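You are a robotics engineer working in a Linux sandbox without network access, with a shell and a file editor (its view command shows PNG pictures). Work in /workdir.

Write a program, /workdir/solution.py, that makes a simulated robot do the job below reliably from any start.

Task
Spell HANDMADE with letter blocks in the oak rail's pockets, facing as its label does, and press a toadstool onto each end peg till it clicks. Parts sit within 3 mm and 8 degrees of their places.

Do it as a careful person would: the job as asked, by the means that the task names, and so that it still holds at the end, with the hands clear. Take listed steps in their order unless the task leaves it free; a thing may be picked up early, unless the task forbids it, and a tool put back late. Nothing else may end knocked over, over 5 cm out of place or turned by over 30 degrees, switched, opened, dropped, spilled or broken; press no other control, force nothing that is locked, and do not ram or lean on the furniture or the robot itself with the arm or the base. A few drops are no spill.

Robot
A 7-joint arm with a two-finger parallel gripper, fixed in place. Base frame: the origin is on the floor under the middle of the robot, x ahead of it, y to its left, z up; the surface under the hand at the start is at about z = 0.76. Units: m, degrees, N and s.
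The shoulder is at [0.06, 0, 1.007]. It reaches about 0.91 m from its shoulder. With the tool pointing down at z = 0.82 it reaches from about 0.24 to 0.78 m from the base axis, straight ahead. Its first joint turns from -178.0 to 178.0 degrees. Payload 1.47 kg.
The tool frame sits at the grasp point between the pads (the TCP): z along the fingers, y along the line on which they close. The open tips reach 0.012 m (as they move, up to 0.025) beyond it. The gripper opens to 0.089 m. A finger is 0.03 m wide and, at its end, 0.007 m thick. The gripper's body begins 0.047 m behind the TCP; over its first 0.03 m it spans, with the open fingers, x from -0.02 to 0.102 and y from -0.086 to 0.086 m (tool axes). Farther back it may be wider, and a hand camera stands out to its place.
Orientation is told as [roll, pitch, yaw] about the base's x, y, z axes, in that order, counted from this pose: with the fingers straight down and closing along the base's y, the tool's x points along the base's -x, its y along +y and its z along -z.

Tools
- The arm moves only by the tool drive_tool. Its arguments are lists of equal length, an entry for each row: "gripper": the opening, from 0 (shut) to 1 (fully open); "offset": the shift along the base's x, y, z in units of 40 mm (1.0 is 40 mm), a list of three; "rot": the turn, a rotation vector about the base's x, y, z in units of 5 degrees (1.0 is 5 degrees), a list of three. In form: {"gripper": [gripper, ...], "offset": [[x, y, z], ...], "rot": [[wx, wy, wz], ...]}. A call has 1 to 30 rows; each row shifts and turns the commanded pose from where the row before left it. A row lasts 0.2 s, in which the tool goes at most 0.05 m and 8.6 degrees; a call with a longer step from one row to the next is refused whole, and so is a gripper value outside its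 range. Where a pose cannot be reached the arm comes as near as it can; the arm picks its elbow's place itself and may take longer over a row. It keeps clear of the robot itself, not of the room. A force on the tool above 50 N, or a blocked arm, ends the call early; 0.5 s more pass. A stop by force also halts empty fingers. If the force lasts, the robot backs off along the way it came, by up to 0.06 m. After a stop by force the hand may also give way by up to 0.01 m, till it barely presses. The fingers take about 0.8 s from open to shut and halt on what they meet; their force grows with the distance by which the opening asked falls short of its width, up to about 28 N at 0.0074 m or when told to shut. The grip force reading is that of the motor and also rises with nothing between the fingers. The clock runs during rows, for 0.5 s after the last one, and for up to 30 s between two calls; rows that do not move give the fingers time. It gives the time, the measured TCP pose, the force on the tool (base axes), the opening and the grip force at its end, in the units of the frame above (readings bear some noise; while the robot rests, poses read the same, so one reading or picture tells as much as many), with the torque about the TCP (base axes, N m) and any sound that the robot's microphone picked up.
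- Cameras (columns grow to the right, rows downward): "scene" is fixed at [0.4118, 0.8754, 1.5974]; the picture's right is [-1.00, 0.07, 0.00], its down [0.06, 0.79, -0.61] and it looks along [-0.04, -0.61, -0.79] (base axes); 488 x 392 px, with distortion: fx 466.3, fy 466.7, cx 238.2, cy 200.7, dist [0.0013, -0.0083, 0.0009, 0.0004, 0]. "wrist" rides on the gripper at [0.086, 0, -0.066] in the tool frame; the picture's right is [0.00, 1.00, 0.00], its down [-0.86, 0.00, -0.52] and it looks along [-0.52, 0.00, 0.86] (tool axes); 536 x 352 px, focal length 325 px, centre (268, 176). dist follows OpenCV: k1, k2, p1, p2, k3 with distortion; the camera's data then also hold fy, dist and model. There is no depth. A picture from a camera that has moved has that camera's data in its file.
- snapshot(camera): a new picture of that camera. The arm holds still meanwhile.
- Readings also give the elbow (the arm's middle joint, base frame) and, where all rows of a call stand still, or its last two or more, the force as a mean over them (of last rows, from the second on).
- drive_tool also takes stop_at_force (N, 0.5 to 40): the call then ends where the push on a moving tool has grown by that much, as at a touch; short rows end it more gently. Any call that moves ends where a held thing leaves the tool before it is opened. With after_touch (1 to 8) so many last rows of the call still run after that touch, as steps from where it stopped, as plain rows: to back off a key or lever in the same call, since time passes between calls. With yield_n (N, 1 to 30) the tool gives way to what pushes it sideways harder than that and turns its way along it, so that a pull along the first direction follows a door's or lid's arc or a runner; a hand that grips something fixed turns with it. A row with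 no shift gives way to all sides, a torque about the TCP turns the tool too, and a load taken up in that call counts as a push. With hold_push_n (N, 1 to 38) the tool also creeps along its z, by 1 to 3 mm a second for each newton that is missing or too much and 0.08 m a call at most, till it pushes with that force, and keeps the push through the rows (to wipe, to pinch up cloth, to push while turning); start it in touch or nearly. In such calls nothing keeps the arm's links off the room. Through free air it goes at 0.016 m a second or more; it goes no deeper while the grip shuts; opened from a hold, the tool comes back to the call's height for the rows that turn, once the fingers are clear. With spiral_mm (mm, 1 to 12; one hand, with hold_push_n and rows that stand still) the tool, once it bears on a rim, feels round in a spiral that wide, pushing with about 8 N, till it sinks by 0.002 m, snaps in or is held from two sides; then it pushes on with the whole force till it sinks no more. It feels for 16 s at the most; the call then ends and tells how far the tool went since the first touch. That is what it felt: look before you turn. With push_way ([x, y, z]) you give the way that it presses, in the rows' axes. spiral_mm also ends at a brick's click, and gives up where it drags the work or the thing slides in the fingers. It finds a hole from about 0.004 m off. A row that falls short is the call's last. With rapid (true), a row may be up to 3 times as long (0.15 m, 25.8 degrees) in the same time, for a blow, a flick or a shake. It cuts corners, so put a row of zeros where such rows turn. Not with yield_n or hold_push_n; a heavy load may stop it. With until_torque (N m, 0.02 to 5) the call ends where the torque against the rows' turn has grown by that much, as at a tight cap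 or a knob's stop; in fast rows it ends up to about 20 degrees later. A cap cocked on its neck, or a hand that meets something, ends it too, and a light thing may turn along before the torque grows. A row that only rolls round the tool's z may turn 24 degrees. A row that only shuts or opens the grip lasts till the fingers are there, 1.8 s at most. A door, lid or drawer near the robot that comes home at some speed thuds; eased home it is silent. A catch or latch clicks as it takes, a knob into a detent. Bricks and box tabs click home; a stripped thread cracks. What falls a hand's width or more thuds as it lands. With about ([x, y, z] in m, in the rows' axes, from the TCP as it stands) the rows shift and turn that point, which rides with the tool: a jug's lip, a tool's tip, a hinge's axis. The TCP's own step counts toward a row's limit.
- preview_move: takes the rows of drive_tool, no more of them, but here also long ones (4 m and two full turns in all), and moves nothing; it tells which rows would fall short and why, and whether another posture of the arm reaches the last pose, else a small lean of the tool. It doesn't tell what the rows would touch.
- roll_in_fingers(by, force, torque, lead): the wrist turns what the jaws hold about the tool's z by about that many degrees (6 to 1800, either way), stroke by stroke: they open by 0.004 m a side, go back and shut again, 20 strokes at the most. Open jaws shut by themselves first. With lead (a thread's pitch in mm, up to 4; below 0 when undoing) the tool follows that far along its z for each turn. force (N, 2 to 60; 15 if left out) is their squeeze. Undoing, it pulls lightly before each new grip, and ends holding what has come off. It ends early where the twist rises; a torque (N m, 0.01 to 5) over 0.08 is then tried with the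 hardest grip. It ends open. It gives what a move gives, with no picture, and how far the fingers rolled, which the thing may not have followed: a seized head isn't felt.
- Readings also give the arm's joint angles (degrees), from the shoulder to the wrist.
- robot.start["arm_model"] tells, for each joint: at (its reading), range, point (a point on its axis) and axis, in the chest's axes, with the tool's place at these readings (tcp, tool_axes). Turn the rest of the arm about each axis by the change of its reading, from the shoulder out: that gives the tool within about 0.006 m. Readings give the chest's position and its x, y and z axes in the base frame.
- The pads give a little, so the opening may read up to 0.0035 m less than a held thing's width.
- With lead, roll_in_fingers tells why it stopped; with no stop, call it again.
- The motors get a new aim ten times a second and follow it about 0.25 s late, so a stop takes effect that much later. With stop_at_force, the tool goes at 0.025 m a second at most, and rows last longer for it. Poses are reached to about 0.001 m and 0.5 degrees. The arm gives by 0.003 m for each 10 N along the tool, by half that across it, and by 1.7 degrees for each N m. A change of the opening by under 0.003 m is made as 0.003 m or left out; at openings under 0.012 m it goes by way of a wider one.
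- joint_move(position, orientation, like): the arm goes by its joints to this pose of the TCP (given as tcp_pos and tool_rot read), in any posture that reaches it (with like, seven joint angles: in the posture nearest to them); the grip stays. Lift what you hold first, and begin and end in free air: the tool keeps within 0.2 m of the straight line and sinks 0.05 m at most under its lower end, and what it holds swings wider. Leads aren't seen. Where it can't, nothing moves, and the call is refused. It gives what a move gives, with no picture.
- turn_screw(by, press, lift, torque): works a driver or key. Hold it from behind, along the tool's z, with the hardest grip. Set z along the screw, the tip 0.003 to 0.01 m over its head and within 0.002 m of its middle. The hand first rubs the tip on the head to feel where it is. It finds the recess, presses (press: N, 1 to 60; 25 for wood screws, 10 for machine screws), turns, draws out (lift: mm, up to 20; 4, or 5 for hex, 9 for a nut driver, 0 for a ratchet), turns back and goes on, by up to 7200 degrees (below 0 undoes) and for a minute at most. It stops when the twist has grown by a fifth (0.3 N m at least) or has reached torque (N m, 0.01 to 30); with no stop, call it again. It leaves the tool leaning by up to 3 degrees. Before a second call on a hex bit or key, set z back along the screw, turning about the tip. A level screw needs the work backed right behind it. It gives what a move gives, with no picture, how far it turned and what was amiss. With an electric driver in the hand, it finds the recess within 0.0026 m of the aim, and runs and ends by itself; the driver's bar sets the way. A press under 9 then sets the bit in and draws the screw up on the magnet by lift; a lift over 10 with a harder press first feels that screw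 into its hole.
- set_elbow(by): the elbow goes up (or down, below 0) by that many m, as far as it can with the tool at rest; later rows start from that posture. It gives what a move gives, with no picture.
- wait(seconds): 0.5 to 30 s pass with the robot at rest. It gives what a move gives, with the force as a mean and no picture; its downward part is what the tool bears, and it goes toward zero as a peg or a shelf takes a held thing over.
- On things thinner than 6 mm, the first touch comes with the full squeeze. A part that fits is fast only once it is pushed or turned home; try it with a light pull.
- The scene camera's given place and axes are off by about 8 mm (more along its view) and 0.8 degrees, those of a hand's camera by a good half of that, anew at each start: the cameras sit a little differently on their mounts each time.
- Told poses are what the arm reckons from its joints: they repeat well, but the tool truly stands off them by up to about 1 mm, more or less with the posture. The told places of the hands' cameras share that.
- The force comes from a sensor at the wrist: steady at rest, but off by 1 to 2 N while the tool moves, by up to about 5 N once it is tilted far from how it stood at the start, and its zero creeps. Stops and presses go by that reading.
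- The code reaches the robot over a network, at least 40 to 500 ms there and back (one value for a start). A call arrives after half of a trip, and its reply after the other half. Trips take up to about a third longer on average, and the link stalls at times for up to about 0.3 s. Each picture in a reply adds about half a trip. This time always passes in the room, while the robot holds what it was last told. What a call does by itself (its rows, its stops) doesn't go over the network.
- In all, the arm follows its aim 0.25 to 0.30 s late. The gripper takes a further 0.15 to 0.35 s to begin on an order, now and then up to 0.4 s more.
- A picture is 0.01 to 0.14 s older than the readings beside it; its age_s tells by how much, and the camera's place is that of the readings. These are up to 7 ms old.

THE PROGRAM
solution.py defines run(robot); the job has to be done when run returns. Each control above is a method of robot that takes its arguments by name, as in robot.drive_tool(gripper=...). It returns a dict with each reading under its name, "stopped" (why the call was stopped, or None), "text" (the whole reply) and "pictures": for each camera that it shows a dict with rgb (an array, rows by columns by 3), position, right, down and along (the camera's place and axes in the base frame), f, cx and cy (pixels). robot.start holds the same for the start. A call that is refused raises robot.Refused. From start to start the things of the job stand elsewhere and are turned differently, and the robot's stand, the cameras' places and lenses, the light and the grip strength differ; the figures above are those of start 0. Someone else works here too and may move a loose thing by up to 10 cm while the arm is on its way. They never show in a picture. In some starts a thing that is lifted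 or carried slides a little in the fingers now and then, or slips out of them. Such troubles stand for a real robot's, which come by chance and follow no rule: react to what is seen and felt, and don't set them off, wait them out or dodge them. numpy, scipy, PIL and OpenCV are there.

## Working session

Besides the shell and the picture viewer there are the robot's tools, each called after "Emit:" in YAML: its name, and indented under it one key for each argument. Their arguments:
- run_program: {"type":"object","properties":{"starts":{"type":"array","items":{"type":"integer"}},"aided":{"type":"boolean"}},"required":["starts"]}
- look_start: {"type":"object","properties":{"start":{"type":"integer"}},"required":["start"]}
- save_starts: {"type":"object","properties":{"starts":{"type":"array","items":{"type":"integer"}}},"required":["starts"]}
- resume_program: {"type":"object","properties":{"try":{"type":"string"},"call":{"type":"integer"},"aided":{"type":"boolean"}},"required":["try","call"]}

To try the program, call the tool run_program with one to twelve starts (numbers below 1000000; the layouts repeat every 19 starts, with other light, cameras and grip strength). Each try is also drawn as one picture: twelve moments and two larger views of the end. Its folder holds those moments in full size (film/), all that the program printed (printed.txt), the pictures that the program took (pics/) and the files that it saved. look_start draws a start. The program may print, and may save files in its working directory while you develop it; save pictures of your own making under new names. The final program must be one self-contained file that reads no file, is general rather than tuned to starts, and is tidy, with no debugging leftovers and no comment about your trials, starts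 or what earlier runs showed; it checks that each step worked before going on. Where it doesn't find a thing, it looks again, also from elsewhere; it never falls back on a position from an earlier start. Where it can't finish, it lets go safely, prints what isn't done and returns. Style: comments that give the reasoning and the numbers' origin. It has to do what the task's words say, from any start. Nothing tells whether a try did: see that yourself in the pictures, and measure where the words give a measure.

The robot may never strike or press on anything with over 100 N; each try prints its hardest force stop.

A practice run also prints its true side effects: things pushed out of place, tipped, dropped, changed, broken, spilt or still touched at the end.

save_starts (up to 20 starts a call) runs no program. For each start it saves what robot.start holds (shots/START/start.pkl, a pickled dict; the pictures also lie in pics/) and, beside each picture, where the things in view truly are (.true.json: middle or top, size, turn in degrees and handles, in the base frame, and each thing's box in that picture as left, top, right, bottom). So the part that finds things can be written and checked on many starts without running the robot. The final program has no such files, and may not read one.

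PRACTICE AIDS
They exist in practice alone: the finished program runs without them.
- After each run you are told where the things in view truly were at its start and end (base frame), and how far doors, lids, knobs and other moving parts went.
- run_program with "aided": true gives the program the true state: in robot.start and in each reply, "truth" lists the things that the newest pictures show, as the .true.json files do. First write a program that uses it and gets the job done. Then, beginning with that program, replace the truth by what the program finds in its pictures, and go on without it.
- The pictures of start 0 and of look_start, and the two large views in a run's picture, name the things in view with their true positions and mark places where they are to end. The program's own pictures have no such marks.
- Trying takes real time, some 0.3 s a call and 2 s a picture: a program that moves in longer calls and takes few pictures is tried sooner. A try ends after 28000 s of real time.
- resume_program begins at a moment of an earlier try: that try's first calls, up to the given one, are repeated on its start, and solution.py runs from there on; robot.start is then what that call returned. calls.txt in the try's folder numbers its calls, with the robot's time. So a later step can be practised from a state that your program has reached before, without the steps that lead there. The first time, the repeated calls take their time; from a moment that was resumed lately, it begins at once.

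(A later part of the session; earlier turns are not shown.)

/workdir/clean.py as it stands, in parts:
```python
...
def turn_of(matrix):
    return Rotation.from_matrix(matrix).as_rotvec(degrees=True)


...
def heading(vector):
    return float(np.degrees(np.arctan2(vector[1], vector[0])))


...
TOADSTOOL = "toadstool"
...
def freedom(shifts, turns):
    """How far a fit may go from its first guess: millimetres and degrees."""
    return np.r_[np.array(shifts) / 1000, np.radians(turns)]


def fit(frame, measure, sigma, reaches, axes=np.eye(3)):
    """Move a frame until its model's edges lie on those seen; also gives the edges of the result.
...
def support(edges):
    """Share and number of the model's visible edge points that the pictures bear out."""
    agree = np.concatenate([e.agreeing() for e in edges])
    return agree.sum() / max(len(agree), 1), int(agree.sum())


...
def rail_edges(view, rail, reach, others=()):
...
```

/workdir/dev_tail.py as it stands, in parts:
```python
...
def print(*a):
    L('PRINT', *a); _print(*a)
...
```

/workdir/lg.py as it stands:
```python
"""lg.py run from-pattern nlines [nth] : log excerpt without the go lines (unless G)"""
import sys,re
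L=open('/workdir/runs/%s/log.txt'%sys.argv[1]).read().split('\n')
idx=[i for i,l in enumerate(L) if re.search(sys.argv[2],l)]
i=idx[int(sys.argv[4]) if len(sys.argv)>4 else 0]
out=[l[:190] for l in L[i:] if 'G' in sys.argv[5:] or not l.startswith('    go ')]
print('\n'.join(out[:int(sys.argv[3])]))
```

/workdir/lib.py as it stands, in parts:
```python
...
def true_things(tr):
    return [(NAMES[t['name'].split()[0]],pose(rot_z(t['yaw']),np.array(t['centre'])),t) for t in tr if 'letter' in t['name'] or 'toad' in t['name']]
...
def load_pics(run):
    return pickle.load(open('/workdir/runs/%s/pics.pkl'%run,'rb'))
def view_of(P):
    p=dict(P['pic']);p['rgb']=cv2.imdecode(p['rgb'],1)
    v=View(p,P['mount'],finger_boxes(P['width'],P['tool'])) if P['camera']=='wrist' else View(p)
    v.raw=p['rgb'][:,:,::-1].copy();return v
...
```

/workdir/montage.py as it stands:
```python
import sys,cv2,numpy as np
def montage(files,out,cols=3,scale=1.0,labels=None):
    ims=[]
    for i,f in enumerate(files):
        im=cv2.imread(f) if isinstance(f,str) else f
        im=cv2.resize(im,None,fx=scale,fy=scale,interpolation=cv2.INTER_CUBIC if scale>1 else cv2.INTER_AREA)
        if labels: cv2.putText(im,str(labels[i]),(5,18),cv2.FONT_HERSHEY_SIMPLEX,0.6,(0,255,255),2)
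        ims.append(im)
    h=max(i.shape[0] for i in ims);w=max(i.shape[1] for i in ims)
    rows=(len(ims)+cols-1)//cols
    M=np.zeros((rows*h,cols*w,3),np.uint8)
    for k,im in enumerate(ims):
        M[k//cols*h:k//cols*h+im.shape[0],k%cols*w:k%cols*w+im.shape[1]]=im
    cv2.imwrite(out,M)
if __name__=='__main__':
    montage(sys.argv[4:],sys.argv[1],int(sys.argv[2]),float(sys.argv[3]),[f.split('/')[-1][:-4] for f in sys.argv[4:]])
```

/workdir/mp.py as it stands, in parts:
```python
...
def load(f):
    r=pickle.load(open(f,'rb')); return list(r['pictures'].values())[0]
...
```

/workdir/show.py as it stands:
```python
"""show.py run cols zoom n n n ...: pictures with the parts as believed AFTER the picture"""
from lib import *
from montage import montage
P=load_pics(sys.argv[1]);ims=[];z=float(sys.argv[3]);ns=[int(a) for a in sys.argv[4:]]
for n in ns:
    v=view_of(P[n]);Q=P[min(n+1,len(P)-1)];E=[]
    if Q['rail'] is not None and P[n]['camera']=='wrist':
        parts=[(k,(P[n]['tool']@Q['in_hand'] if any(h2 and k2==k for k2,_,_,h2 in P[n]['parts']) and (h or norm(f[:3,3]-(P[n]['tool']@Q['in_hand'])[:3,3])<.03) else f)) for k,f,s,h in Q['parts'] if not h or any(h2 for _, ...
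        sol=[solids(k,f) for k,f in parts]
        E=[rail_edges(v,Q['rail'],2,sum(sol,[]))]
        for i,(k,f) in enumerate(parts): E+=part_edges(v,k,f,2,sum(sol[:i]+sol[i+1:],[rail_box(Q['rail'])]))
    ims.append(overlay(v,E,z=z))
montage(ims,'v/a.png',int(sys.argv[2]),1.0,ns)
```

```bash
cd /workdir && python3 - <<'EOF'
import pickle,numpy as np
np.set_printoptions(suppress=True,precision=2,linewidth=200)
R=pickle.load(open('/tmp/t32.pkl','rb'))
for r in R:
    a=r[3][0]
    if a[3]>=8 and a[2]/a[3]<.7: print(r[:3],a)
EOF
python3 lg.py 018_start5 'FILL 8' 150 0 | grep -v railfit | grep -v "  PIC" | head -70
```

```text
('014_start19', 56, False) [  0.61 103.    10.    16.   310.   350.    -0.06]
('014_start20', 69, False) [  0.73  91.    10.    16.   130.   151.     0.57]
('014_start20', 70, False) [  0.79 105.     8.    16.   274.   360.    -0.13]
('014_start20', 71, False) [  0.81 118.     2.    15.   415.   533.    -0.13]
('014_start20', 72, False) [  0.91  94.    10.    16.   213.   309.    -0.05]
('014_start24', 55, False) [  0.76 100.     2.    16.   307.   346.     0.38]
('014_start24', 56, False) [  0.92 107.     2.    10.   453.   522.    -0.11]
('014_start24', 68, False) [  0.78  82.     4.    11.   362.   415.     0.73]
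('014_start25', 47, False) [  0.82  97.     2.    10.   123.   151.    -0.26]
('014_start25', 53, False) [  0.95 115.     9.    15.    86.   100.     0.09]
('014_start25', 58, False) [  0.89  89.     6.    16.   272.   326.     0.32]
('014_start25', 65, False) [  0.87  82.     7.    16.   109.   140.     0.42]
('014_start37', 54, False) [  0.93  92.    10.    16.   257.   313.     0.12]
('014_start37', 60, np.True_) [ 0.77 31.    9.   16.    0.    0.    0.13]
('014_start38', 52, False) [  0.86  86.     8.    16.   148.   151.    -0.1 ]
('014_start38', 53, False) [  0.93  95.     9.    16.   301.   333.     0.14]
('014_start44', 74, False) [  0.91  74.     5.    11.   340.   395.    -0.15]
('014_start56', 19, np.False_) [ 0.9 73.   8.  12.   0.   0.  -0.2]
('014_start56', 52, False) [  0.88  92.    10.    16.   140.   149.     0.21]
('014_start63', 22, np.True_) [ 0.88 77.    8.   12.    0.    0.   -0.2 ]
('014_start63', 56, False) [  0.81  86.     0.    16.   287.   326.     1.17]
('014_start63', 70, False) [  0.81  69.     3.    11.   348.   400.     1.57]
('014_start75', 53, False) [  0.88  93.     8.    16.   254.   308.    -0.13]
('014_start82', 56, False) [  0.91 103.    10.    16.   292.   342.     1.  ]
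('014_start94', 56, False) [  0.92  99.     9.    16.   277.   334.     0.53]
('014_start94', 67, False) [  0.75  77.     6.     9.   334.   391.     0.37]
FILL 8 toadstool cpu 31
 PICK toadstool [-95.8 -99.9 -16.4][-0.   0.1 44.3] lean 0->0 w 0.038 0.054 tilt 0->0 goal [-203.    -0.    23.5][0. 0. 0.] 8 cpu 32
    GONE H 0 [-154.   -0.   13.][ 0.  0. -0.]
PRINT toadstool: things aren't as they were last seen
 PUT_BACK
FILL 8 toadstool cpu 32
 SEARCH
 EXAMINE
    IDENTIFIED H None [-123.2   -1.    13.2][  4.5   5.9 179.7] err [-0.8  0.1  0.4] yaw 135/-44 tilt 5/0
 PICK toadstool [-96.4 -99.4 -16.5][-0.   0.  44.4] lean 0->0 w 0.038 0.054 tilt 0->0 goal [-203.    -0.    23.5][0. 0. 0.] 8 cpu 36
    held toadstool slid [-0.8  1.4 -0.1] [-0.4 -0.1 -0. ] share 0.88 err [ 0.9  1.  -0.1] yaw -0/4 tilt 0/1
 PRESS_ON
    held toadstool slid [ 1.4  0.1 -0.2] [-0.   0.4 -0. ] share 0.89 err [0.2 0.8 0.2] yaw -44/-41 tilt 0/0
    held toadstool slid [-0.1 -0.2  0.3] [-0.1  0.   0. ] share 0.89 err [1.  0.9 0. ] yaw -44/-41 tilt 0/1
FAULT no press
 RELEASE
   FIT release toadstool [-204.3   -0.3   23.4][-0.  0.  0.] moved [-1.1  0.7 -0.1] share 0.29 n 27 err [ 45.5 -43.5  43.9] yaw -44/130 tilt 0/180
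PRINT toadstool: it doesn't stand as it should
 PUT_BACK
FILL 8 toadstool cpu 37
 SEARCH
 EXAMINE
    IDENTIFIED toadstool None [-267.4    0.1  -20.9][-100.6 -149.3    0. ] err [ 0.7  0.9 -0.3] yaw 68/130 tilt 180/180
 PICK toadstool [-267.4    0.1  -20.9][-100.6 -149.3    0. ] lean 45->55 w 0.022 0.038 tilt 180->80 goal [-358.9 -144.6  -21. ][-72.2  34.7  -9.4] None cpu 42
    held toadstool slid [-1.7  1.3 -0. ] [-0.  0.  0.] share 0.31 err [ 2.4  1.  -3.3] yaw 68/130 tilt 180/179
 SET_DOWN
    held toadstool slid [-0.4 -1.6 -2.6] [-0.   9.1  0. ] share 0.73 err [ 1.6  1.2 -1.6] yaw -69/-84 tilt 71/81
    held toadstool slid [ 0.3 -0.3 -0.1] [-0.   0.1  0. ] share 0.75 err [ 1.1  1.5 -1.4] yaw -72/-76 tilt 80/90
 RELEASE
   FIT release toadstool [-358.9 -144.1  -20.9][-80.   38.5  -9.1] moved [0.4 0.3 0.1] share 0.84 n 112 err [ 0.5  0.8 -0.3] yaw -75/-72 tilt 89/94
FILL 8 toadstool cpu 44
 PICK toadstool [-358.9 -144.1  -20.9][-80.   38.5  -9.1] lean 40->49 w 0.038 0.054 tilt 89->0 goal [-358.7 -144.2  -16. ][0. 0. 0.] None cpu 45
    held toadstool slid [ 0.1 -1.3 -0.2] [-0.  0. -0.] share 0.64 err [-0.2  0.8 -0.1] yaw -73/-72 tilt 89/94
 SET_DOWN
    held toadstool slid [1.8 0.6 0. ] [-0.  0. -0.] share 0.81 err [0.6 0.9 0.7] yaw -44/-109 tilt 0/6
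    held toadstool slid [-0.2 -0.4 -0.7] [ 0.  -7.3  0. ] share 0.89 err [0.1 1.3 1.4] yaw -45/-110 tilt 7/6
 RELEASE
   FIT release toadstool [-361.1 -145.5  -16. ][ 0. -0.  0.] moved [-2.6  0.8  0. ] share 0.86 n 81 err [0.9 1.4 0.6] yaw -44/-110 tilt 0/0
FILL 8 toadstool cpu 46
 PICK toadstool [-361.1 -145.5  -16. ][ 0. -0.  0.] lean 0->0 w 0.038 0.054 tilt 0->0 goal [-203.     0.    23.5][  0.   0. 100.] 8 cpu 47
    held toadstool slid [-0.6 -1.2 -0.3] [-0.3  0.  -0. ] share 0.86 err [ 0.2  0.6 -0.1] yaw -44/-110 tilt 0/0
 PRESS_ON
    held toadstool slid [ 0.2  2.4 -0.2] [-0.1  0.2 -0. ] share 0.90 err [ 1.3  0.7 -0. ] yaw 55/-10 tilt 0/0
    held toadstool slid [-0.  -0.4 -0.1] [ 0. -0. -0.] share 0.90 err [1.1 0.6 0.5] yaw 56/-10 tilt 0/0
 RELEASE
   FIT release toadstool [-206.3   -1.    23.6][ -0.  -0. 100.] moved [-3.   1.6  0.1] share 0.31 n 30 err [ 22.8 -22.3  42.1] yaw 56/84 tilt 0/123
PRINT toadstool: it doesn't stand as it should
 PUT_BACK
FILL 8 toadstool cpu 48
 SEARCH
 EXAMINE
    IDENTIFIED toadstool None [-238.3    0.6  -17.7][ 84.2 -92.3 -48. ] err [1.  1.1 0.8] yaw -136/84 tilt 118/123
 PICK toadstool [387.9  15.7 -16. ][ 0.  -0.  44.3] lean 0->0 w 0.038 0.054 tilt 0->0 goal [-203.     0.    23.5][  0.   0. -60.] 8 cpu 52
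    held toadstool slid [-0.9  0.5 -0.1] [-0.1 -0.1  0. ] share 0.96 err [ 1.2  2.  -0.3] yaw 0/110 tilt 0/0
 PRESS_ON
    held toadstool slid [1.2 0.2 2.1] [-0.6  0.2 -0. ] share 0.88 err [-0.   1.5  0.8] yaw -104/8 tilt 1/2
    held toadstool slid [-0.  -0.2  0. ] [-0.4  0.  -0. ] share 0.88 err [0.5 1.4 0.3] yaw -104/8 tilt 0/1
 RELEASE
   FIT release toadstool [-204.5   -0.8   23.6][  0.   0. -60.] moved [-1.7  0.5  0.1] share 0.18 n 17 err [13.5 -7.  12. ] yaw -104/20 tilt 0/51
PRINT toadstool: it doesn't stand as it should
 PUT_BACK
FILL 8 toadstool cpu 54
 SEARCH
 EXAMINE
    IDENTIFIED toadstool None [-211.2    7.4  -12.1][ 43.  -63.6 -75.7] err [ 15.3   2.9 -23. ] yaw -140/20 tilt 70/51
PRINT toadstool: no grasp was found
 PUT_BACK
FAULT moved toadstool [-240.8  -28.3  -18. ][ 90.7 -83.4 -41.8]
FAULT moved toadstool [-277.2  -50.6  -12.1][ 51.5 -53.2 -58.7]
FILL 9 toadstool cpu 61
```

```bash
cd /workdir && python3 lg.py 018_start9 'FILL 8' 150 0 | grep -v railfit | head -60; python3 lg.py 018_start7 'FILL 8' 150 0 | head -90
```

```text
FILL 8 toadstool cpu 28
 PICK toadstool [-277.4    7.2  -16.9][ 0.   0.  44.8] lean 0->0 w 0.038 0.054 tilt 0->0 goal [-203.     0.    23.5][ 0.  0. 60.] 8 cpu 29
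  PIC 44 wrist
    GONE toadstool None [-277.4    7.2  -16.9][ 0.   0.  44.8]
PRINT toadstool: things aren't as they were last seen
 PUT_BACK
FILL 8 toadstool cpu 29
 SEARCH
  PIC 45 wrist
 EXAMINE
  PIC 46 wrist
  PIC 47 wrist
    IDENTIFIED toadstool None [-341.9   44.6  -20.9][-96.5 151.9   0. ] err [ 1.7 -1.2  0.5] yaw -160/103 tilt 180/180
 PICK toadstool [-341.9   44.6  -20.9][-96.5 151.9   0. ] lean 65->35 w 0.038 0.054 tilt 180->80 goal [-306.1    7.   -21.9][ 36.4 -72.3  27.8] None cpu 34
  PIC 48 wrist
  PIC 49 wrist
    held toadstool slid [2.4 0.8 0.2] [0.  0.1 0. ] share 0.08 err [  2.2  -3.7 -18.5] yaw -160/109 tilt 180/151
 SET_DOWN
  PIC 50 wrist
    held toadstool slid [ 2.1 -1.9  0.3] [0. 0. 0.] share 0.27 err [-17.6  -1.2   0.7] yaw -46/115 tilt 80/78
  PIC 51 wrist
    held toadstool slid [-0.2 -0.2  0.1] [ 0. -0.  0.] share 0.28 err [-17.1  -1.2   1.3] yaw -47/116 tilt 80/78
 RELEASE
  PIC 52 wrist
   FIT release toadstool [-302.    11.9  -22.1][ 33.5 -82.1  20.7] moved [ 6.4  0.6 -0.2] share 0.45 n 63 err [-12.2  -3.4   1.3] yaw -88/115 tilt 88/72
PRINT toadstool: it doesn't stand as it should
 PUT_BACK
FILL 8 toadstool cpu 36
 SEARCH
  PIC 53 wrist
    NEW toadstool [-299.4   18.4  -17. ][-0.   0.  44.8]
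 PICK toadstool [-299.4   18.4  -17. ][-0.   0.  44.8] lean 0->0 w 0.038 0.054 tilt 0->0 goal [-203.     0.    23.5][  0.   0. 120.] 8 cpu 37
  PIC 54 wrist
    GONE toadstool None [-299.4   18.4  -17. ][-0.   0.  44.8]
PRINT toadstool: things aren't as they were last seen
 PUT_BACK
FILL 8 toadstool cpu 37
 SEARCH
  PIC 55 wrist
    NEW toadstool [-298.8   18.4  -17. ][ 0.  -0.  44.8]
 PICK toadstool [-298.8   18.4  -17. ][ 0.  -0.  44.8] lean 0->0 w 0.038 0.054 tilt 0->0 goal [-203.     0.    23.5][  0.   0. -20.] 8 cpu 39
  PIC 56 wrist
    GONE toadstool None [-298.8   18.4  -17. ][ 0.  -0.  44.8]
PRINT toadstool: things aren't as they were last seen
 PUT_BACK
FILL 8 toadstool cpu 39
 SEARCH
  PIC 57 wrist
    NEW toadstool [-298.7   18.7  -17. ][ 0.  -0.  44.8]
 PICK toadstool [-298.7   18.7  -17. ][ 0.  -0.  44.8] lean 0->0 w 0.038 0.054 tilt 0->0 goal [-203.     0.    23.5][ 0.  0. 60.] 8 cpu 40
  PIC 58 wrist
PRINT toadstool: things aren't as they were last seen
 PUT_BACK
FILL 8 toadstool cpu 41
 SEARCH
  PIC 59 wrist
 EXAMINE
  PIC 60 wrist
  PIC 61 wrist
    IDENTIFIED toadstool None [-294.5   23.   -22.8][ 72.1   3.6 -34.6] err [ 1.  -0.9  0.5] yaw -70/115 tilt 71/72
FILL 8 toadstool cpu 22
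 PICK toadstool [-338.4    1.9  -17.1][-0.  -0.  45.2] lean 0->0 w 0.038 0.054 tilt 0->0 goal [-203.     0.    23.5][ 0.  0. 20.] 8 cpu 23
  PIC 43 wrist
    railfit [ 1.3 -0.  -0.5][ 0.   0.  -0.7] share 1.00 n 12 worth 12
  PIC 44 wrist
    held toadstool slid [-0.3  1.  -0.1] [-0.1 -0.  -0. ] share 0.94 err [ 2.5 -1.4 -0.5] yaw -0/136 tilt 0/0
 PRESS_ON
  PIC 45 wrist
    held toadstool slid [ 1.3 -0.2  0. ] [-0.1  0.4 -0. ] share 0.95 err [ 0.9 -0.9 -0.2] yaw -25/111 tilt 1/0
    railfit [ 0.2 -0.1 -0.9][0.  0.  0.2] share 0.96 n 55 worth 44
  PIC 46 wrist
    held toadstool slid [-0.2  0.  -0.3] [-0.1 -0.1 -0. ] share 0.91 err [ 1.4 -0.6  0.6] yaw -25/111 tilt 0/0
    railfit [-0.1 -0.8  0.2][ 0.   0.  -0.2] share 0.97 n 31 worth 28
FAULT no press
 RELEASE
  PIC 47 wrist
    railfit [0.  0.9 0.5][0.  0.  0.1] share 0.97 n 89 worth 176
   FIT release toadstool [-202.4    0.1   23.6][ 0.  0. 20.] moved [ 0.5 -0.3  0.1] share 0.95 n 98 err [ 1.4 -1.2 -1.2] yaw -25/111 tilt 0/0
FILL 8 toadstool cpu 24
 PRESS_ON_TOP
FAULT moved toadstool [188.9   6.6 -16.8][ 0.   0.  34.3]
FILL 9 toadstool cpu 24
PRINT toadstool: no grasp was found
 PUT_BACK
FILL 9 toadstool cpu 33
PRINT toadstool: no grasp was found
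 PUT_BACK
FAULT toppled F
  PIC 48 wrist
    railfit [-1.9  2.8  0.4][ 0.   0.  -0.3] share 0.99 n 149 worth 220
    GONE F None [ -34.7 -148.7  -15.4][  0.   -0.  -19.5]
 SEARCH
  PIC 49 wrist
 EXAMINE
  PIC 50 wrist
    railfit [-0.4  1.6  0.3][0.  0.  0.2] share 0.95 n 80 worth 96
  PIC 51 wrist
    railfit [-1.6 -0.5 -0.5][ 0.   0.  -2.2] share 0.27 n 99 worth -129
    IDENTIFIED F None [ -24.2 -115.8  -26.1][-92.4  15.2 -14.3] err [1.6 0.9 3.1] yaw -64/-64 tilt 93/90
 RESTORE
 FIND_RAIL_AGAIN
  PIC 52 wrist
  PIC 53 wrist
  PIC 54 wrist
    railfit [-1.4  0.9  2.8][0.  0.  0.1] share 0.70 n 804 worth 363
    railfit [42.3  1.   3. ][0.  0.  0.2] share 0.69 n 747 worth -142
    railfit [-45.5   0.7   2.8][0. 0. 0.] share 0.66 n 819 worth -65
    railfit [-1.4  0.9  2.8][0.  0.  0.1] share 0.70 n 804 worth 366
    railfit [42.3  1.   2.9][0.  0.  0.2] share 0.70 n 747 worth -148
    railfit [-45.5   0.8   2.8][0.  0.  0.1] share 0.68 n 819 worth -29
    railfit [-1.4  0.9  2.8][0.  0.  0.1] share 0.70 n 804 worth 360
    railfit [42.3  1.   3. ][0.  0.  0.2] share 0.69 n 747 worth -142
    railfit [-45.4   0.7   2.7][ 0.  0. -0.] share 0.64 n 819 worth -96
    railfit [-1.4  0.9  2.8][0.  0.  0.1] share 0.70 n 804 worth 360
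    railfit [42.4  1.   3. ][0.  0.  0.2] share 0.69 n 747 worth -133
    railfit [-45.5   0.7   2.8][0. 0. 0.] share 0.66 n 819 worth -71
 PICK F [ -22.9 -116.6  -28.9][-92.4  15.3 -14.4] lean 0->3 w 0.034 0.05 tilt 93->90 goal [ -20.7 -126.1  -32.1][-62.4 -79.1  79.1] None cpu 48
  PIC 55 wrist
    railfit [ 1.6  2.6 -3.3][0.  0.  0.1] share 0.97 n 36 worth 29
  PIC 56 wrist
    held F slid [0.8 0.3 0.4] [-0.1 -0.1  0.4] share 0.66 err [1.4 0.3 2.2] yaw -65/-65 tilt 93/90
 SET_DOWN
  PIC 57 wrist
    held F slid [-0.1 -2.8  2.4] [ 0.2 -3.5  0. ] share 0.90 err [ 0.1  2.5 -0.7] yaw 59/59 tilt 87/87
    railfit [ 1.9 -4.1 -0.5][ 0.   0.  -1.2] share 0.39 n 64 worth -92
 FIND_RAIL_AGAIN
  PIC 58 wrist
  PIC 59 wrist
  PIC 60 wrist
    railfit [-0.9 -1.2 -1.9][ 0.   0.  -0.1] share 0.41 n 664 worth -554
    railfit [43.2 -0.9 -0.9][ 0.   0.  -0.2] share 0.41 n 613 worth -779
    railfit [-44.6  -0.7  -1.1][ 0.   0.  -0.2] share 0.43 n 650 worth -514
    railfit [ -50.6 -134.    -3.7][  0.    0.  -30.7] share 0.31 n 453 worth -578
    railfit [ -11.4 -157.2   -3.3][  0.    0.  -30.3] share 0.23 n 398 worth -720
    railfit [ -87.7 -112.6   -4.8][  0.    0.  -29.9] share 0.29 n 450 worth -701
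    railfit [-0.8 -1.1 -1.8][ 0.   0.  -0.1] share 0.40 n 664 worth -567
    railfit [43.4 -1.  -1.7][ 0.   0.  -0.4] share 0.42 n 615 worth -687
    railfit [-43.6   1.7  -2.7][ 0.   0.  -1.3] share 0.34 n 650 worth -1038
    railfit [-0.9 -1.2 -1.9][ 0.   0.  -0.1] share 0.41 n 664 worth -554
    railfit [43.2 -0.9 -0.9][ 0.   0.  -0.2] share 0.41 n 613 worth -779
    railfit [-44.6  -0.7  -1.1][ 0.   0.  -0.2] share 0.43 n 650 worth -514
PRINT F: the rail wasn't found again
 PUT_BACK
 SET_DOWN
  PIC 61 wrist
    held F slid [ 0.8 -0.1 -0.4] [ 0.2 -0.9  0. ] share 0.89 err [-0.1  2.5  0.2] yaw 78/79 tilt 89/90
    railfit [-1.7  1.4 -3.2][0.  0.  0.2] share 1.00 n 15 worth 25
 FIND_RAIL_AGAIN
  PIC 62 wrist
  PIC 63 wrist
```

```bash
cd /workdir && python3 lg.py 018_start7 'PRESS_ON_TOP' 75 0 G | grep -v "railfit \[-*4[0-9]"; python3 - <<'EOF'
from lib import *
P=load_pics('018_start9')
last={}
for n,p in enumerate(P[:46]):
    for k,f,t in true_things(p['truth'] or []):
        if k==TOADSTOOL and t['centre'][0]<0.2: print(n,np.round(t['centre'],3),t.get('tilt'),np.round(p['tool'][:3,3],3))
EOF
```

```text
 PRESS_ON_TOP
    go t=264.8 n=6  tcp [250.2 591.7 886.1] F [0.0, 0.2, 0.1] w 0.0 J [ 33 -22 -78]  
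    go t=267.7 n=12 {'stop_at_force': 3.5} tcp [250.1 592.3 872.1] F [-0.3, -0.3, 0.8] w 0.0 J [ 33 -22 -77]  stopped in row 11: the force on the tool changed by as much as was asked; the co
    go t=269.3 n=4  tcp [250.3 592.2 872. ] F [-0.5, 0.1, 2.9] w 0.0 J [ 33 -22 -77]  
    go t=270.8 n=4  tcp [250.4 592.6 871.7] F [-1.1, -1.4, 7.1] w 0.0 J [ 33 -22 -77]  
    go t=272.4 n=4  tcp [250.5 593.4 871.6] F [-1.1, -2.2, 9.5] w 0.0 J [ 33 -22 -77]  
    go t=273.9 n=4  tcp [250.7 594.5 871.1] F [-0.9, -1.2, 11.5] w 0.0 J [ 33 -22 -77]  
    go t=275.5 n=4  tcp [250.9 594.4 871. ] F [-1.0, -1.9, 14.4] w 0.0 J [ 33 -22 -77]  
    go t=277.1 n=4  tcp [250.8 594.3 870.6] F [-1.1, -5.3, 18.3] w 0.0 J [ 32 -22 -77]   heard: snap
    go t=278.6 n=4  tcp [250.  592.2 870.9] F [-0.8, 0.9, 2.6] w 0.0 J [ 33 -22 -77]  
    go t=279.8 n=2  tcp [250.5 591.8 889.7] F [-0.4, 0.0, 0.2] w 0.0 J [ 33 -22 -78]  
FAULT moved toadstool [188.9   6.6 -16.8][ 0.   0.  34.3]
FILL 9 toadstool cpu 24
PRINT toadstool: no grasp was found
 PUT_BACK
FILL 9 toadstool cpu 33
PRINT toadstool: no grasp was found
 PUT_BACK
    go t=304.0 n=30  tcp [237.2 355.4 858. ] F [0.2, 0.5, 0.3] w 0.0 J [ 16   2 127]  
    go t=305.1 n=2  tcp [236.8 354.7 830. ] F [-0.1, 0.0, 0.1] w 0.0 J [ 16   0 128]  
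    go t=307.9 n=10  tcp [281.9 377.3 827.4] F [-0.2, -0.1, 0.1] w 0.0 J [ 14  -2 126]  
    go t=309.3 n=3  tcp [282.2 376.9 907.5] F [0.0, -0.2, 0.0] w 0.0 J [ 15   1 123]  
FAULT toppled F
    go t=311.2 n=5  tcp [263.5 320.1 981.7] F [-0.1, -0.1, -0.1] w 0.0884 J [ 12  -1 148]  
  PIC 48 wrist
    railfit [-1.9  2.8  0.4][ 0.   0.  -0.3] share 0.99 n 149 worth 220
    GONE F None [ -34.7 -148.7  -15.4][  0.   -0.  -19.5]
 SEARCH
    go t=318.8 n=30  tcp [241.9 389.2 998.7] F [-0.2, -0.2, -0.1] w 0.0884 J [ -9  10 -79]  
  PIC 49 wrist
 EXAMINE
    go t=321.9 n=8  tcp [272.2 380.3 893.7] F [0.1, 0.1, 0.0] w 0.0884 J [  -9    1 -124]  
  PIC 50 wrist
    railfit [-0.4  1.6  0.3][0.  0.  0.2] share 0.95 n 80 worth 96
    go t=329.3 n=30  tcp [299.6 364.4 894.1] F [-0.2, -0.2, -0.2] w 0.0884 J [ -3   0 108]  
    go t=330.7 n=3  tcp [301.9 363.2 894.3] F [-0.2, -0.3, -0.2] w 0.0884 J [ -3  -1 124]  
  PIC 51 wrist
    railfit [-1.6 -0.5 -0.5][ 0.   0.  -2.2] share 0.27 n 99 worth -129
    IDENTIFIED F None [ -24.2 -115.8  -26.1][-92.4  15.2 -14.3] err [1.6 0.9 3.1] yaw -64/-64 tilt 93/90
 RESTORE
 FIND_RAIL_AGAIN
    go t=334.4 n=9  tcp [ 559.2  283.5 1050.6] F [-0.2, -0.2, 0.2] w 0.0884 J [-12  -2  76]  
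  PIC 52 wrist
    go t=338.2 n=13  tcp [ 422.6  478.6 1069.6] F [-0.2, -0.2, 0.2] w 0.0884 J [ 8 -4 10]  
  PIC 53 wrist
    go t=342.0 n=13  tcp [ 228.8  613.8 1052.1] F [-0.1, -0.3, 0.1] w 0.0884 J [ 24  -8 -56]  
  PIC 54 wrist
    railfit [-1.4  0.9  2.8][0.  0.  0.1] share 0.70 n 804 worth 363
    railfit [-1.4  0.9  2.8][0.  0.  0.1] share 0.70 n 804 worth 366
    railfit [-1.4  0.9  2.8][0.  0.  0.1] share 0.70 n 804 worth 360
    railfit [-1.4  0.9  2.8][0.  0.  0.1] share 0.70 n 804 worth 360
 PICK F [ -22.9 -116.6  -28.9][-92.4  15.3 -14.4] lean 0->3 w 0.034 0.05 tilt 93->90 goal [ -20.7 -126.1  -32.1][-62.4 -79.1  79.1] None cpu 48
    go t=350.1 n=11  tcp [308.3 390.8 853.7] F [-0.2, 0.0, -0.1] w 0.0497 J [  28   -6 -144]  
  PIC 55 wrist
    railfit [ 1.6  2.6 -3.3][0.  0.  0.1] share 0.97 n 36 worth 29
    go t=354.7 n=16 {'stop_at_force': 3.5} tcp [310.  390.1 787.9] F [-0.1, -0.1, 0.3] w 0.0497 J [  26  -14 -138]  
    go t=356.9 n=1  tcp [309.9 390.1 787.9] F [0.1, -0.1, 0.5] w 0.0341 J [  26  -14 -138]  
  PIC 56 wrist
    held F slid [0.8 0.3 0.4] [-0.1 -0.1  0.4] share 0.66 err [1.4 0.3 2.2] yaw -65/-65 tilt 93/90
    go t=360.0 n=10  tcp [310.6 390.3 910.8] F [0.0, -0.1, -0.2] w 0.0341 J [  30   -2 -146] held [ -22.3 -116.5   93.2][-92.1  16.5 -15.5] 
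 SET_DOWN
    go t=366.9 n=30  tcp [275.5 383.7 910. ] F [-0.2, -0.2, -0.2] w 0.0341 J [30  6 86] held [ -20.7 -126.7   91.5][-62.2 -79.4  79.1] 
    go t=367.8 n=1  tcp [275.3 383.5 910.3] F [-0.1, 0.1, 0.0] w 0.0341 J [30  6 87] held [ -20.7 -127.    91.8][-62.2 -79.3  79.1] 
  PIC 57 wrist
    held F slid [-0.1 -2.8  2.4] [ 0.2 -3.5  0. ] share 0.90 err [ 0.1  2.5 -0.7] yaw 59/59 tilt 87/87
    railfit [ 1.9 -4.1 -0.5][ 0.   0.  -1.2] share 0.39 n 64 worth -92
 FIND_RAIL_AGAIN
0 [0.09 0.6  0.78] 0 [0.43 0.19 1.08]
1 [0.09 0.6  0.78] 0 [0.22 0.46 1.05]
2 [0.09 0.6  0.78] 0 [0.49 0.15 1.03]
3 [0.09 0.6  0.78] 0 [0.38 0.32 0.9 ]
4 [0.09 0.6  0.78] 0 [0.25 0.39 1.05]
5 [0.09 0.6  0.78] 0 [0.19 0.5  0.9 ]
6 [0.09 0.6  0.78] 0 [0.02 0.61 1.05]
7 [0.09 0.6  0.78] 0 [0.19 0.38 0.95]
8 [0.09 0.6  0.78] 0 [0.41 0.33 0.94]
9 [0.09 0.6  0.78] 0 [0.47 0.18 1.05]
10 [0.09 0.6  0.78] 0 [0.27 0.37 1.05]
11 [0.09 0.6  0.78] 0 [0.2 0.5 0.9]
12 [0.09 0.6  0.78] 0 [0.06 0.6  1.03]
13 [0.09 0.6  0.78] 0 [0.25 0.24 0.87]
14 [0.09 0.6  0.78] 0 [0.25 0.24 0.81]
15 [0.09 0.6  0.78] 0 [0.18 0.44 0.91]
16 [0.09 0.6  0.78] 0 [0.4  0.12 1.05]
17 [0.09 0.6  0.78] 0 [0.3  0.34 1.07]
18 [0.09 0.6  0.78] 0 [0.13 0.51 1.05]
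19 [0.09 0.6  0.78] 0 [0.18 0.51 0.91]
20 [0.09 0.6  0.78] 0 [0.18 0.51 0.86]
21 [0.09 0.6  0.78] 0 [0.17 0.51 0.9 ]
22 [0.09 0.6  0.78] 0 [0.54 0.39 0.87]
23 [0.09 0.6  0.78] 0 [0.48 0.35 0.87]
24 [0.09 0.6  0.78] 0 [0.48 0.35 0.81]
25 [0.09 0.6  0.78] 0 [0.21 0.48 0.91]
26 [0.09 0.6  0.78] 0 [0.21 0.48 0.86]
27 [0.09 0.6  0.78] 0 [0.2  0.48 0.9 ]
28 [0.09 0.6  0.78] 0 [-0.04  0.64  0.89]
29 [0.09 0.6  0.78] 0 [-0.03  0.61  0.87]
30 [0.09 0.6  0.78] 0 [-0.03  0.61  0.87]
31 [0.09 0.6  0.78] 0 [-0.03  0.61  0.81]
32 [0.09 0.6  0.78] 0 [0.24 0.46 0.91]
33 [0.09 0.6  0.78] 0 [0.24 0.46 0.86]
34 [0.09 0.6  0.78] 0 [0.24 0.45 0.9 ]
35 [0.09 0.6  0.78] 0 [0.2  0.37 0.87]
36 [0.09 0.6  0.78] 0 [0.2  0.37 0.81]
37 [0.09 0.6  0.78] 0 [0.26 0.41 0.91]
38 [0.09 0.6  0.78] 0 [0.47 0.27 1.05]
39 [0.09 0.6  0.78] 0 [0.3  0.44 1.07]
40 [0.09 0.6  0.78] 0 [0.09 0.54 1.05]
41 [0.09 0.6  0.78] 0 [0.27 0.41 0.91]
42 [0.09 0.6  0.78] 0 [0.27 0.41 0.86]
43 [0.09 0.6  0.78] 0 [0.27 0.42 0.9 ]
44 [0.07 0.67 0.78] 180 [0.1  0.6  0.86]
45 [0.07 0.67 0.78] 180 [0.07 0.62 1.  ]
```

```bash
cd /workdir && grep SURVEY runs/018_start7/log.txt; grep railfit runs/018_start7/log.txt | head -60 | awk '{printf "%s | ", substr($0,13)} NR%2==0{print ""}'; python3 show.py 018_start7 3 1.0 48 50 51 52 53 57
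```

```text
SURVEY rail [394.71 448.47 799.85] -45.05593464895147 mount [-4.27  3.06 12.55] [0.18 0.2  0.18]
[-2.9 -0.5  0.7][ 0.   0.  -0.2] share 0.95 n 146 worth 122 | [-0.4  8.1 -0.4][0. 0. 3.] share 0.38 n 72 worth -63 | 
[ 0.8 -1.5 -1.4][ 0.   0.  -1.1] share 0.22 n 708 worth -951 | [44.3 -2.  -1.3][ 0.   0.  -0.2] share 0.24 n 716 worth -907 | 
[-44.7  -1.6  -1.3][ 0.   0.  -1.1] share 0.23 n 708 worth -918 | [-13.9  39.9   0.6][0.  0.  6.6] share 0.73 n 643 worth 130 | 
[29.8 45.2  1.5][0.  0.  6.7] share 0.69 n 642 worth 54 | [-57.4  34.7   0.1][0.  0.  6.5] share 0.68 n 640 worth 22 | 
[-13.9  39.9   0.6][0.  0.  6.6] share 0.73 n 643 worth 127 | [29.8 45.2  1.5][0.  0.  6.7] share 0.69 n 642 worth 45 | 
[-57.4  34.7   0.1][0.  0.  6.5] share 0.68 n 640 worth 22 | [-13.9  39.9   0.6][0.  0.  6.6] share 0.73 n 643 worth 130 | 
[29.8 45.2  1.5][0.  0.  6.7] share 0.69 n 642 worth 51 | [-57.5  34.7   0.1][0.  0.  6.5] share 0.68 n 640 worth 19 | 
[ 2.6  0.1 -1.6][ 0.   0.  -0.1] share 0.94 n 83 worth 68 | [-0.3 -0.2  0.2][0. 0. 0.] share 1.00 n 50 worth 50 | 
[0.4 0.2 0.2][0. 0. 0.] share 0.98 n 134 worth 125 | [-1.2 -0.2 -0.1][0. 0. 0.] share 0.86 n 21 worth 12 | 
[-2.3 -0.1  0.2][ 0.  0. -0.] share 1.00 n 113 worth 113 | [ 0.   0.  -0.3][0. 0. 0.] share 0.00 n 0 worth 0 | 
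[ 1.3 -0.1 -0.3][ 0.   0.  -0.1] share 0.92 n 74 worth 104 | [-0.2 -0.2  0.3][ 0.   0.  -0.1] share 0.87 n 46 worth 93 | 
[-0.3  0.1  0.7][0.  0.  0.1] share 0.86 n 134 worth 69 | [-0.   0.6 -0.1][0.  0.  0.2] share 0.85 n 41 worth 96 | 
[-1.9  1.8 -0.9][ 0.  0. -0.] share 1.00 n 97 worth 97 | [ 0.7 -0.2 -0.2][ 0.  0. -0.] share 0.97 n 76 worth 70 | 
[-0.4  0.2  1.2][ 0.   0.  -0.1] share 0.97 n 110 worth 130 | [ 0.  0. -1.][0. 0. 0.] share 0.00 n 0 worth 0 | 
[ 0.6  0.6 -1. ][ 0.   0.  -0.3] share 0.16 n 75 worth -228 | [ 5.  -0.4  0.6][ 0.   0.  -0.3] share 0.27 n 652 worth -979 | 
[45.7 -0.7 -1.9][ 0.   0.  -0.2] share 0.25 n 649 worth -1058 | [-42.7  -1.8  -2.1][ 0.   0.  -0.4] share 0.26 n 656 worth -986 | 
[ 8.9 20.3 -0.1][  0.    0.  -10.4] share 0.36 n 621 worth -789 | [51.8 12.6  0.7][ 0.   0.  -9.9] share 0.38 n 626 worth -737 | 
[-34.3  28.2   0. ][  0.   0. -11.] share 0.35 n 600 worth -864 | [ 7.5 12.3 -0.1][ 0.   0.  -7.9] share 0.61 n 635 worth -27 | 
[51.1  6.4  0.2][ 0.   0.  -7.8] share 0.54 n 632 worth -301 | [-36.1  18.4   0.2][ 0.   0.  -7.9] share 0.56 n 621 worth -196 | 
[-2.6 22.1  0.1][ 0.   0.  -4.5] share 0.26 n 608 worth -900 | [41.1 19.1 -0.2][ 0.   0.  -4.3] share 0.28 n 616 worth -874 | 
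[-46.2  26.3  -0.2][ 0.   0.  -4.8] share 0.24 n 584 worth -992 | [ 2.3  0.7 -0.8][0. 0. 0.] share 1.00 n 74 worth 101 | 
[-0.5 -0.4  0.7][0.  0.  0.1] share 0.59 n 46 worth 16 | [-0.2 -0.2  0.4][ 0.  0. -0.] share 0.93 n 136 worth 164 | 
[ 1.3 -0.  -0.5][ 0.   0.  -0.7] share 1.00 n 12 worth 12 | [ 0.2 -0.1 -0.9][0.  0.  0.2] share 0.96 n 55 worth 44 | 
[-0.1 -0.8  0.2][ 0.   0.  -0.2] share 0.97 n 31 worth 28 | [0.  0.9 0.5][0.  0.  0.1] share 0.97 n 89 worth 176 | 
[-1.9  2.8  0.4][ 0.   0.  -0.3] share 0.99 n 149 worth 220 | [-0.4  1.6  0.3][0.  0.  0.2] share 0.95 n 80 worth 96 | 
[-1.6 -0.5 -0.5][ 0.   0.  -2.2] share 0.27 n 99 worth -129 | [-1.4  0.9  2.8][0.  0.  0.1] share 0.70 n 804 worth 363 | 
[42.3  1.   3. ][0.  0.  0.2] share 0.69 n 747 worth -142 | [-45.5   0.7   2.8][0. 0. 0.] share 0.66 n 819 worth -65 | 
[-1.4  0.9  2.8][0.  0.  0.1] share 0.70 n 804 worth 366 | [42.3  1.   2.9][0.  0.  0.2] share 0.70 n 747 worth -148 | 
[-45.5   0.8   2.8][0.  0.  0.1] share 0.68 n 819 worth -29 | [-1.4  0.9  2.8][0.  0.  0.1] share 0.70 n 804 worth 360 | 
[42.3  1.   3. ][0.  0.  0.2] share 0.69 n 747 worth -142 | [-45.4   0.7   2.7][ 0.  0. -0.] share 0.64 n 819 worth -96 | 
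```

View /workdir/v/a.png

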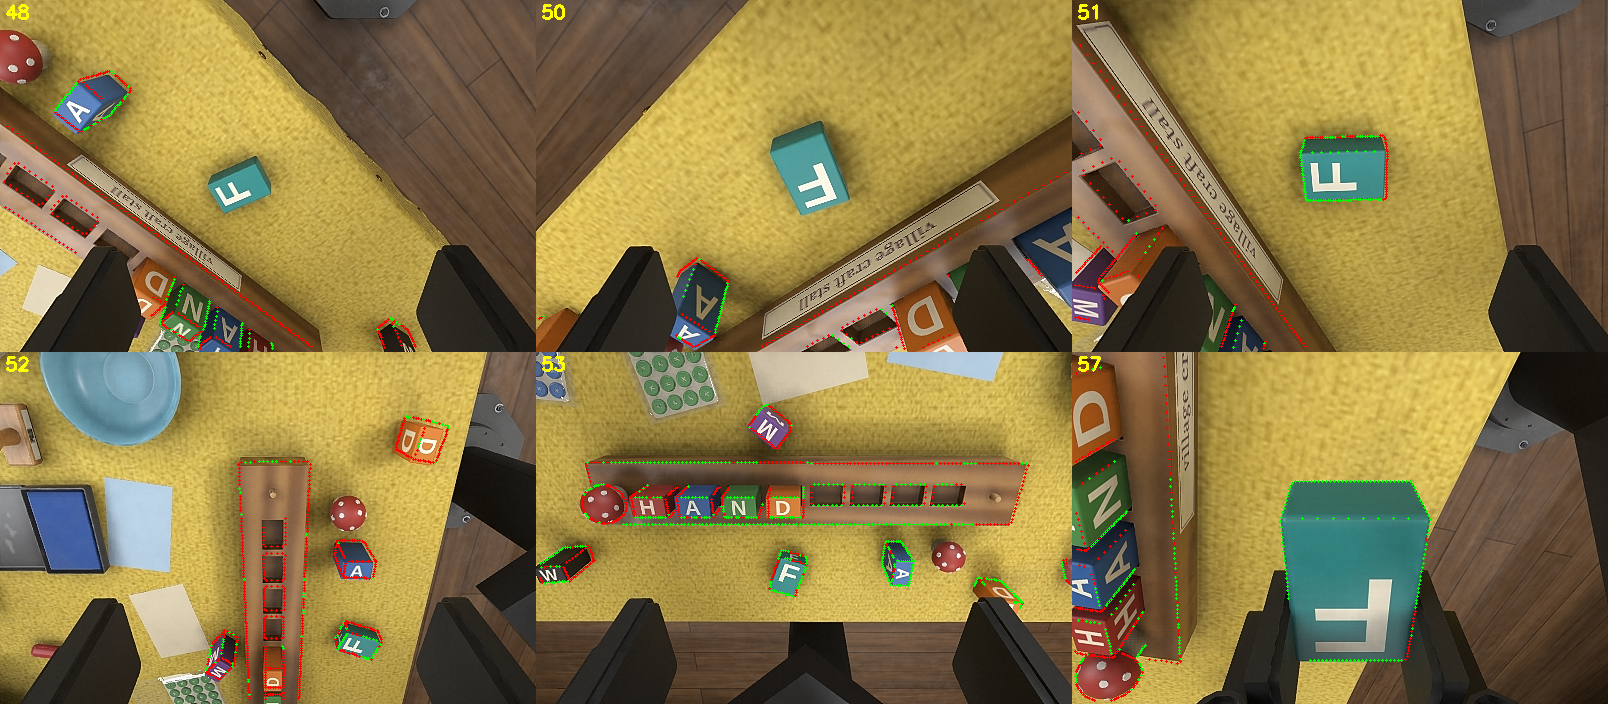

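```bash
cd /workdir && cat > t34.py <<'EOF'
"""per-view rail offset (vs truth) after calibration"""
from lib import *
for run in sys.argv[1:]:
    P=load_pics(run); mount=P[14]['mount']; rail=P[13]['rail']
    T=[t for p in P[:13] for t in (p['truth'] or []) if 'rail' in t['name']][0]
    print(run,'mount',mount[:3,3]*1000,turn_of(mount[:3,:3]),'rail err',(rail[:2,3]-T['centre'][:2])*1000,'z',rail[2,3]*1000,'yaw %.2f'%(heading(rail[:3,0])-T['yaw']),'f',P[2]['pic']['f'],P[2]['pic'].get('dist'))
    if len(sys.argv)<4:
      for n in range(2,13):
        p=P[n];p['mount']=mount;v=view_of(p)
        f,E=fit(rail,lambda fr,r:[rail_edges(v,fr,r)],freedom((8,8,8),(.01,.01,1.5)),(8,6,4,3,2))
        print('  ',n,np.round((f-rail)[:3,3]*1000,1),'yaw %.2f'%(heading(f[:3,0])-heading(rail[:3,0])),'%.2f %d'%support(E),'as is %.2f'%support([rail_edges(v,rail,2)])[0])
EOF
python3 t34.py 018_start7 018_start3; python3 t34.py $(ls runs | grep -E "^01[4578]")
```

```text
018_start7 mount [-4.27  3.06 12.55] [0.18 0.2  0.18] rail err [ 2.71 -0.53] z 799.8537531882872 yaw -0.06 f 325.1 None
   2 [0. 0. 0.] yaw 0.00 0.00 0 as is 0.00
   3 [-1.   0.3 -0.2] yaw -0.05 0.96 152 as is 0.33
   4 [-0.6  0.   0.5] yaw 0.03 0.96 300 as is 0.95
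   5 [-1.   0.2  0.5] yaw 0.05 0.95 214 as is 0.46
   6 [-0.8 -0.8  1. ] yaw -0.16 0.90 207 as is 0.86
   7 [0.2 0.9 1.1] yaw 0.04 1.00 358 as is 0.15
   8 [-3.1  1.2  0.2] yaw 0.03 0.99 268 as is 0.07
   9 [-2.3  3.7  1.7] yaw 0.03 0.97 289 as is 0.45
   10 [-2.2  3.3  0.5] yaw -0.03 0.95 287 as is 0.61
   11 [-1.7  2.8  0.1] yaw -0.00 0.99 157 as is 0.08
   12 [-0.   4.7 -0.8] yaw 0.53 1.00 18 as is 0.00
018_start3 mount [-6.19  3.2  13.21] [-0.11  0.18  0.43] rail err [ 1.   -0.33] z 799.8671550045239 yaw 0.26 f 325.1 None
   2 [0. 0. 0.] yaw 0.00 0.00 0 as is 0.00
   3 [-0.1 -0.1  0. ] yaw 0.02 0.99 160 as is 0.99
   4 [-0.2  0.  -0.1] yaw -0.05 0.97 296 as is 0.95
   5 [0.5 0.  0.2] yaw -0.00 0.98 222 as is 0.96
   6 [ 0.4 -0.5 -0.4] yaw 0.01 0.98 255 as is 0.98
   7 [-0.4  0.2  0.2] yaw -0.00 1.00 350 as is 0.97
   8 [-0.1  0.2  0.2] yaw 0.06 1.00 272 as is 0.99
   9 [ 0.  -0.1 -0. ] yaw 0.01 0.99 311 as is 0.98
   10 [ 0.   0.1 -0.4] yaw -0.04 0.99 288 as is 0.99
   11 [-0.1 -0.1  0. ] yaw -0.02 1.00 154 as is 1.00
   12 [0. 0. 0.] yaw 0.00 0.00 0 as is 0.00
014_start19 mount [  0.49  -3.63 -16.24] [-0.31  0.15 -0.17] rail err [0.5  1.83] z 799.9149674129761 yaw 0.28 f 325.1 None
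014_start20 mount [  1.94   0.24 -12.43] [-0.21  0.07  0.27] rail err [-1.31 -0.43] z 799.8903426106828 yaw 0.15 f 325.1 None
014_start24 mount [0.23 3.81 4.  ] [ 0.08 -0.    0.46] rail err [-0.76 -1.3 ] z 799.8883048337207 yaw -0.39 f 325.1 None
014_start25 mount [1.94 2.47 4.67] [ 0.05 -0.04  0.04] rail err [ 0.43 -1.71] z 799.6027992362218 yaw -0.45 f 325.1 None
014_start37 mount [ 0.42 -0.87  5.36] [-0.27  0.02  0.02] rail err [1.55 0.05] z 799.8920922363757 yaw -0.16 f 325.1 None
014_start38 mount [ 6.65  1.13 -1.94] [ 0.17  0.08 -0.68] rail err [1.06 0.85] z 800.1142920699293 yaw 0.13 f 325.1 None
014_start44 mount [ 2.9   0.06 -1.87] [-0.35 -0.32 -0.27] rail err [-1.28 -0.65] z 799.9558799144611 yaw -0.39 f 325.1 None
014_start56 mount [ 0.59  0.89 -4.55] [ 0.11 -0.03  0.39] rail err [ 0.74 -0.37] z 799.8800172007204 yaw -0.24 f 325.1 None
014_start63 mount [-2.66 -0.99 15.62] [-0.41 -0.2   0.21] rail err [ 0.24 -1.54] z 799.8353381109047 yaw -0.44 f 325.1 None
014_start75 mount [-3.33  2.79 -5.74] [-0.56  0.38  0.07] rail err [ 1.41 -1.19] z 799.8820456354257 yaw -0.08 f 325.1 None
014_start82 mount [ 1.79  1.65 -2.79] [ 0.23 -0.16 -0.13] rail err [-1.04 -0.6 ] z 799.8326362438181 yaw -0.35 f 325.1 None
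014_start94 mount [ 1.35  2.15 -0.12] [0.34 0.36 0.16] rail err [-0.44  1.91] z 800.0832446383872 yaw -0.02 f 325.1 None
015_start10 mount [1.  3.9 6.9] [ 0.4  -0.28 -0.04] rail err [-1.18 -0.56] z 799.8662514550826 yaw -0.30 f 325.1 None
015_start12 mount [-4.63  1.23  0.17] [-0.3  -0.27  0.15] rail err [ 0.94 -1.06] z 799.7843097276697 yaw -0.45 f 325.1 None
015_start13 mount [-0.79 -0.02  5.54] [-0.35  0.28 -0.33] rail err [-1.12  0.84] z 799.9681631412514 yaw 0.32 f 325.1 None
015_start2 mount [-5.7   2.03  5.99] [-0.44 -0.09  0.02] rail err [ 1.16 -1.15] z 799.9092306706311 yaw -0.03 f 325.1 None
015_start4 mount [ 1.24 -1.08  1.79] [ 0.01  0.46 -0.05] rail err [ 0.85 -0.3 ] z 799.9653578976275 yaw -0.09 f 325.1 None
015_start8 mount [ 0.37 -1.35 -8.21] [ 0.24 -0.11 -0.09] rail err [-0.1   0.64] z 799.7190792492007 yaw 0.00 f 325.1 None
017_start10 mount [0.87 3.82 7.03] [ 0.41 -0.25 -0.03] rail err [-1.12 -0.54] z 799.7398464324802 yaw -0.31 f 325.1 None
017_start12 mount [-4.57  1.13  0.26] [-0.32 -0.28  0.18] rail err [ 1.   -1.08] z 799.6366950508103 yaw -0.49 f 325.1 None
017_start13 mount [-0.95 -0.19  5.46] [-0.35  0.32 -0.28] rail err [-1.17  0.92] z 799.8604072016741 yaw 0.30 f 325.1 None
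017_start2 mount [-5.64  2.04  6.11] [-0.42 -0.08  0.04] rail err [ 1.13 -1.29] z 799.701354704732 yaw -0.04 f 325.1 None
017_start4 mount [ 1.26 -1.13  1.79] [-0.    0.45 -0.05] rail err [ 0.83 -0.29] z 800.0389814696505 yaw -0.09 f 325.1 None
017_start8 mount [ 0.37 -1.34 -8.22] [ 0.22 -0.11 -0.07] rail err [-0.01  0.61] z 799.8621185241437 yaw -0.02 f 325.1 None
018_start1 mount [-0.04 -1.02 -3.96] [-0.01  0.4  -0.64] rail err [-0.47  0.89] z 800.043629162383 yaw 0.10 f 325.1 None
018_start11 mount [-2.49  0.78  4.81] [ 0.1   0.49 -0.53] rail err [ 2.67 -0.4 ] z 799.88015295077 yaw -0.10 f 325.1 None
018_start3 mount [-6.19  3.2  13.21] [-0.11  0.18  0.43] rail err [ 1.   -0.33] z 799.8671550045239 yaw 0.26 f 325.1 None
018_start5 mount [-1.04  3.94 -2.15] [ 0.02  0.09 -0.2 ] rail err [-0.15  1.28] z 800.0524114105458 yaw -0.37 f 325.1 None
018_start7 mount [-4.27  3.06 12.55] [0.18 0.2  0.18] rail err [ 2.71 -0.53] z 799.8537531882872 yaw -0.06 f 325.1 None
018_start9 mount [-6.96 -0.77 -0.53] [-0.55 -0.06 -0.25] rail err [ 2.11 -1.06] z 799.9654558676666 yaw 0.41 f 325.1 None
```

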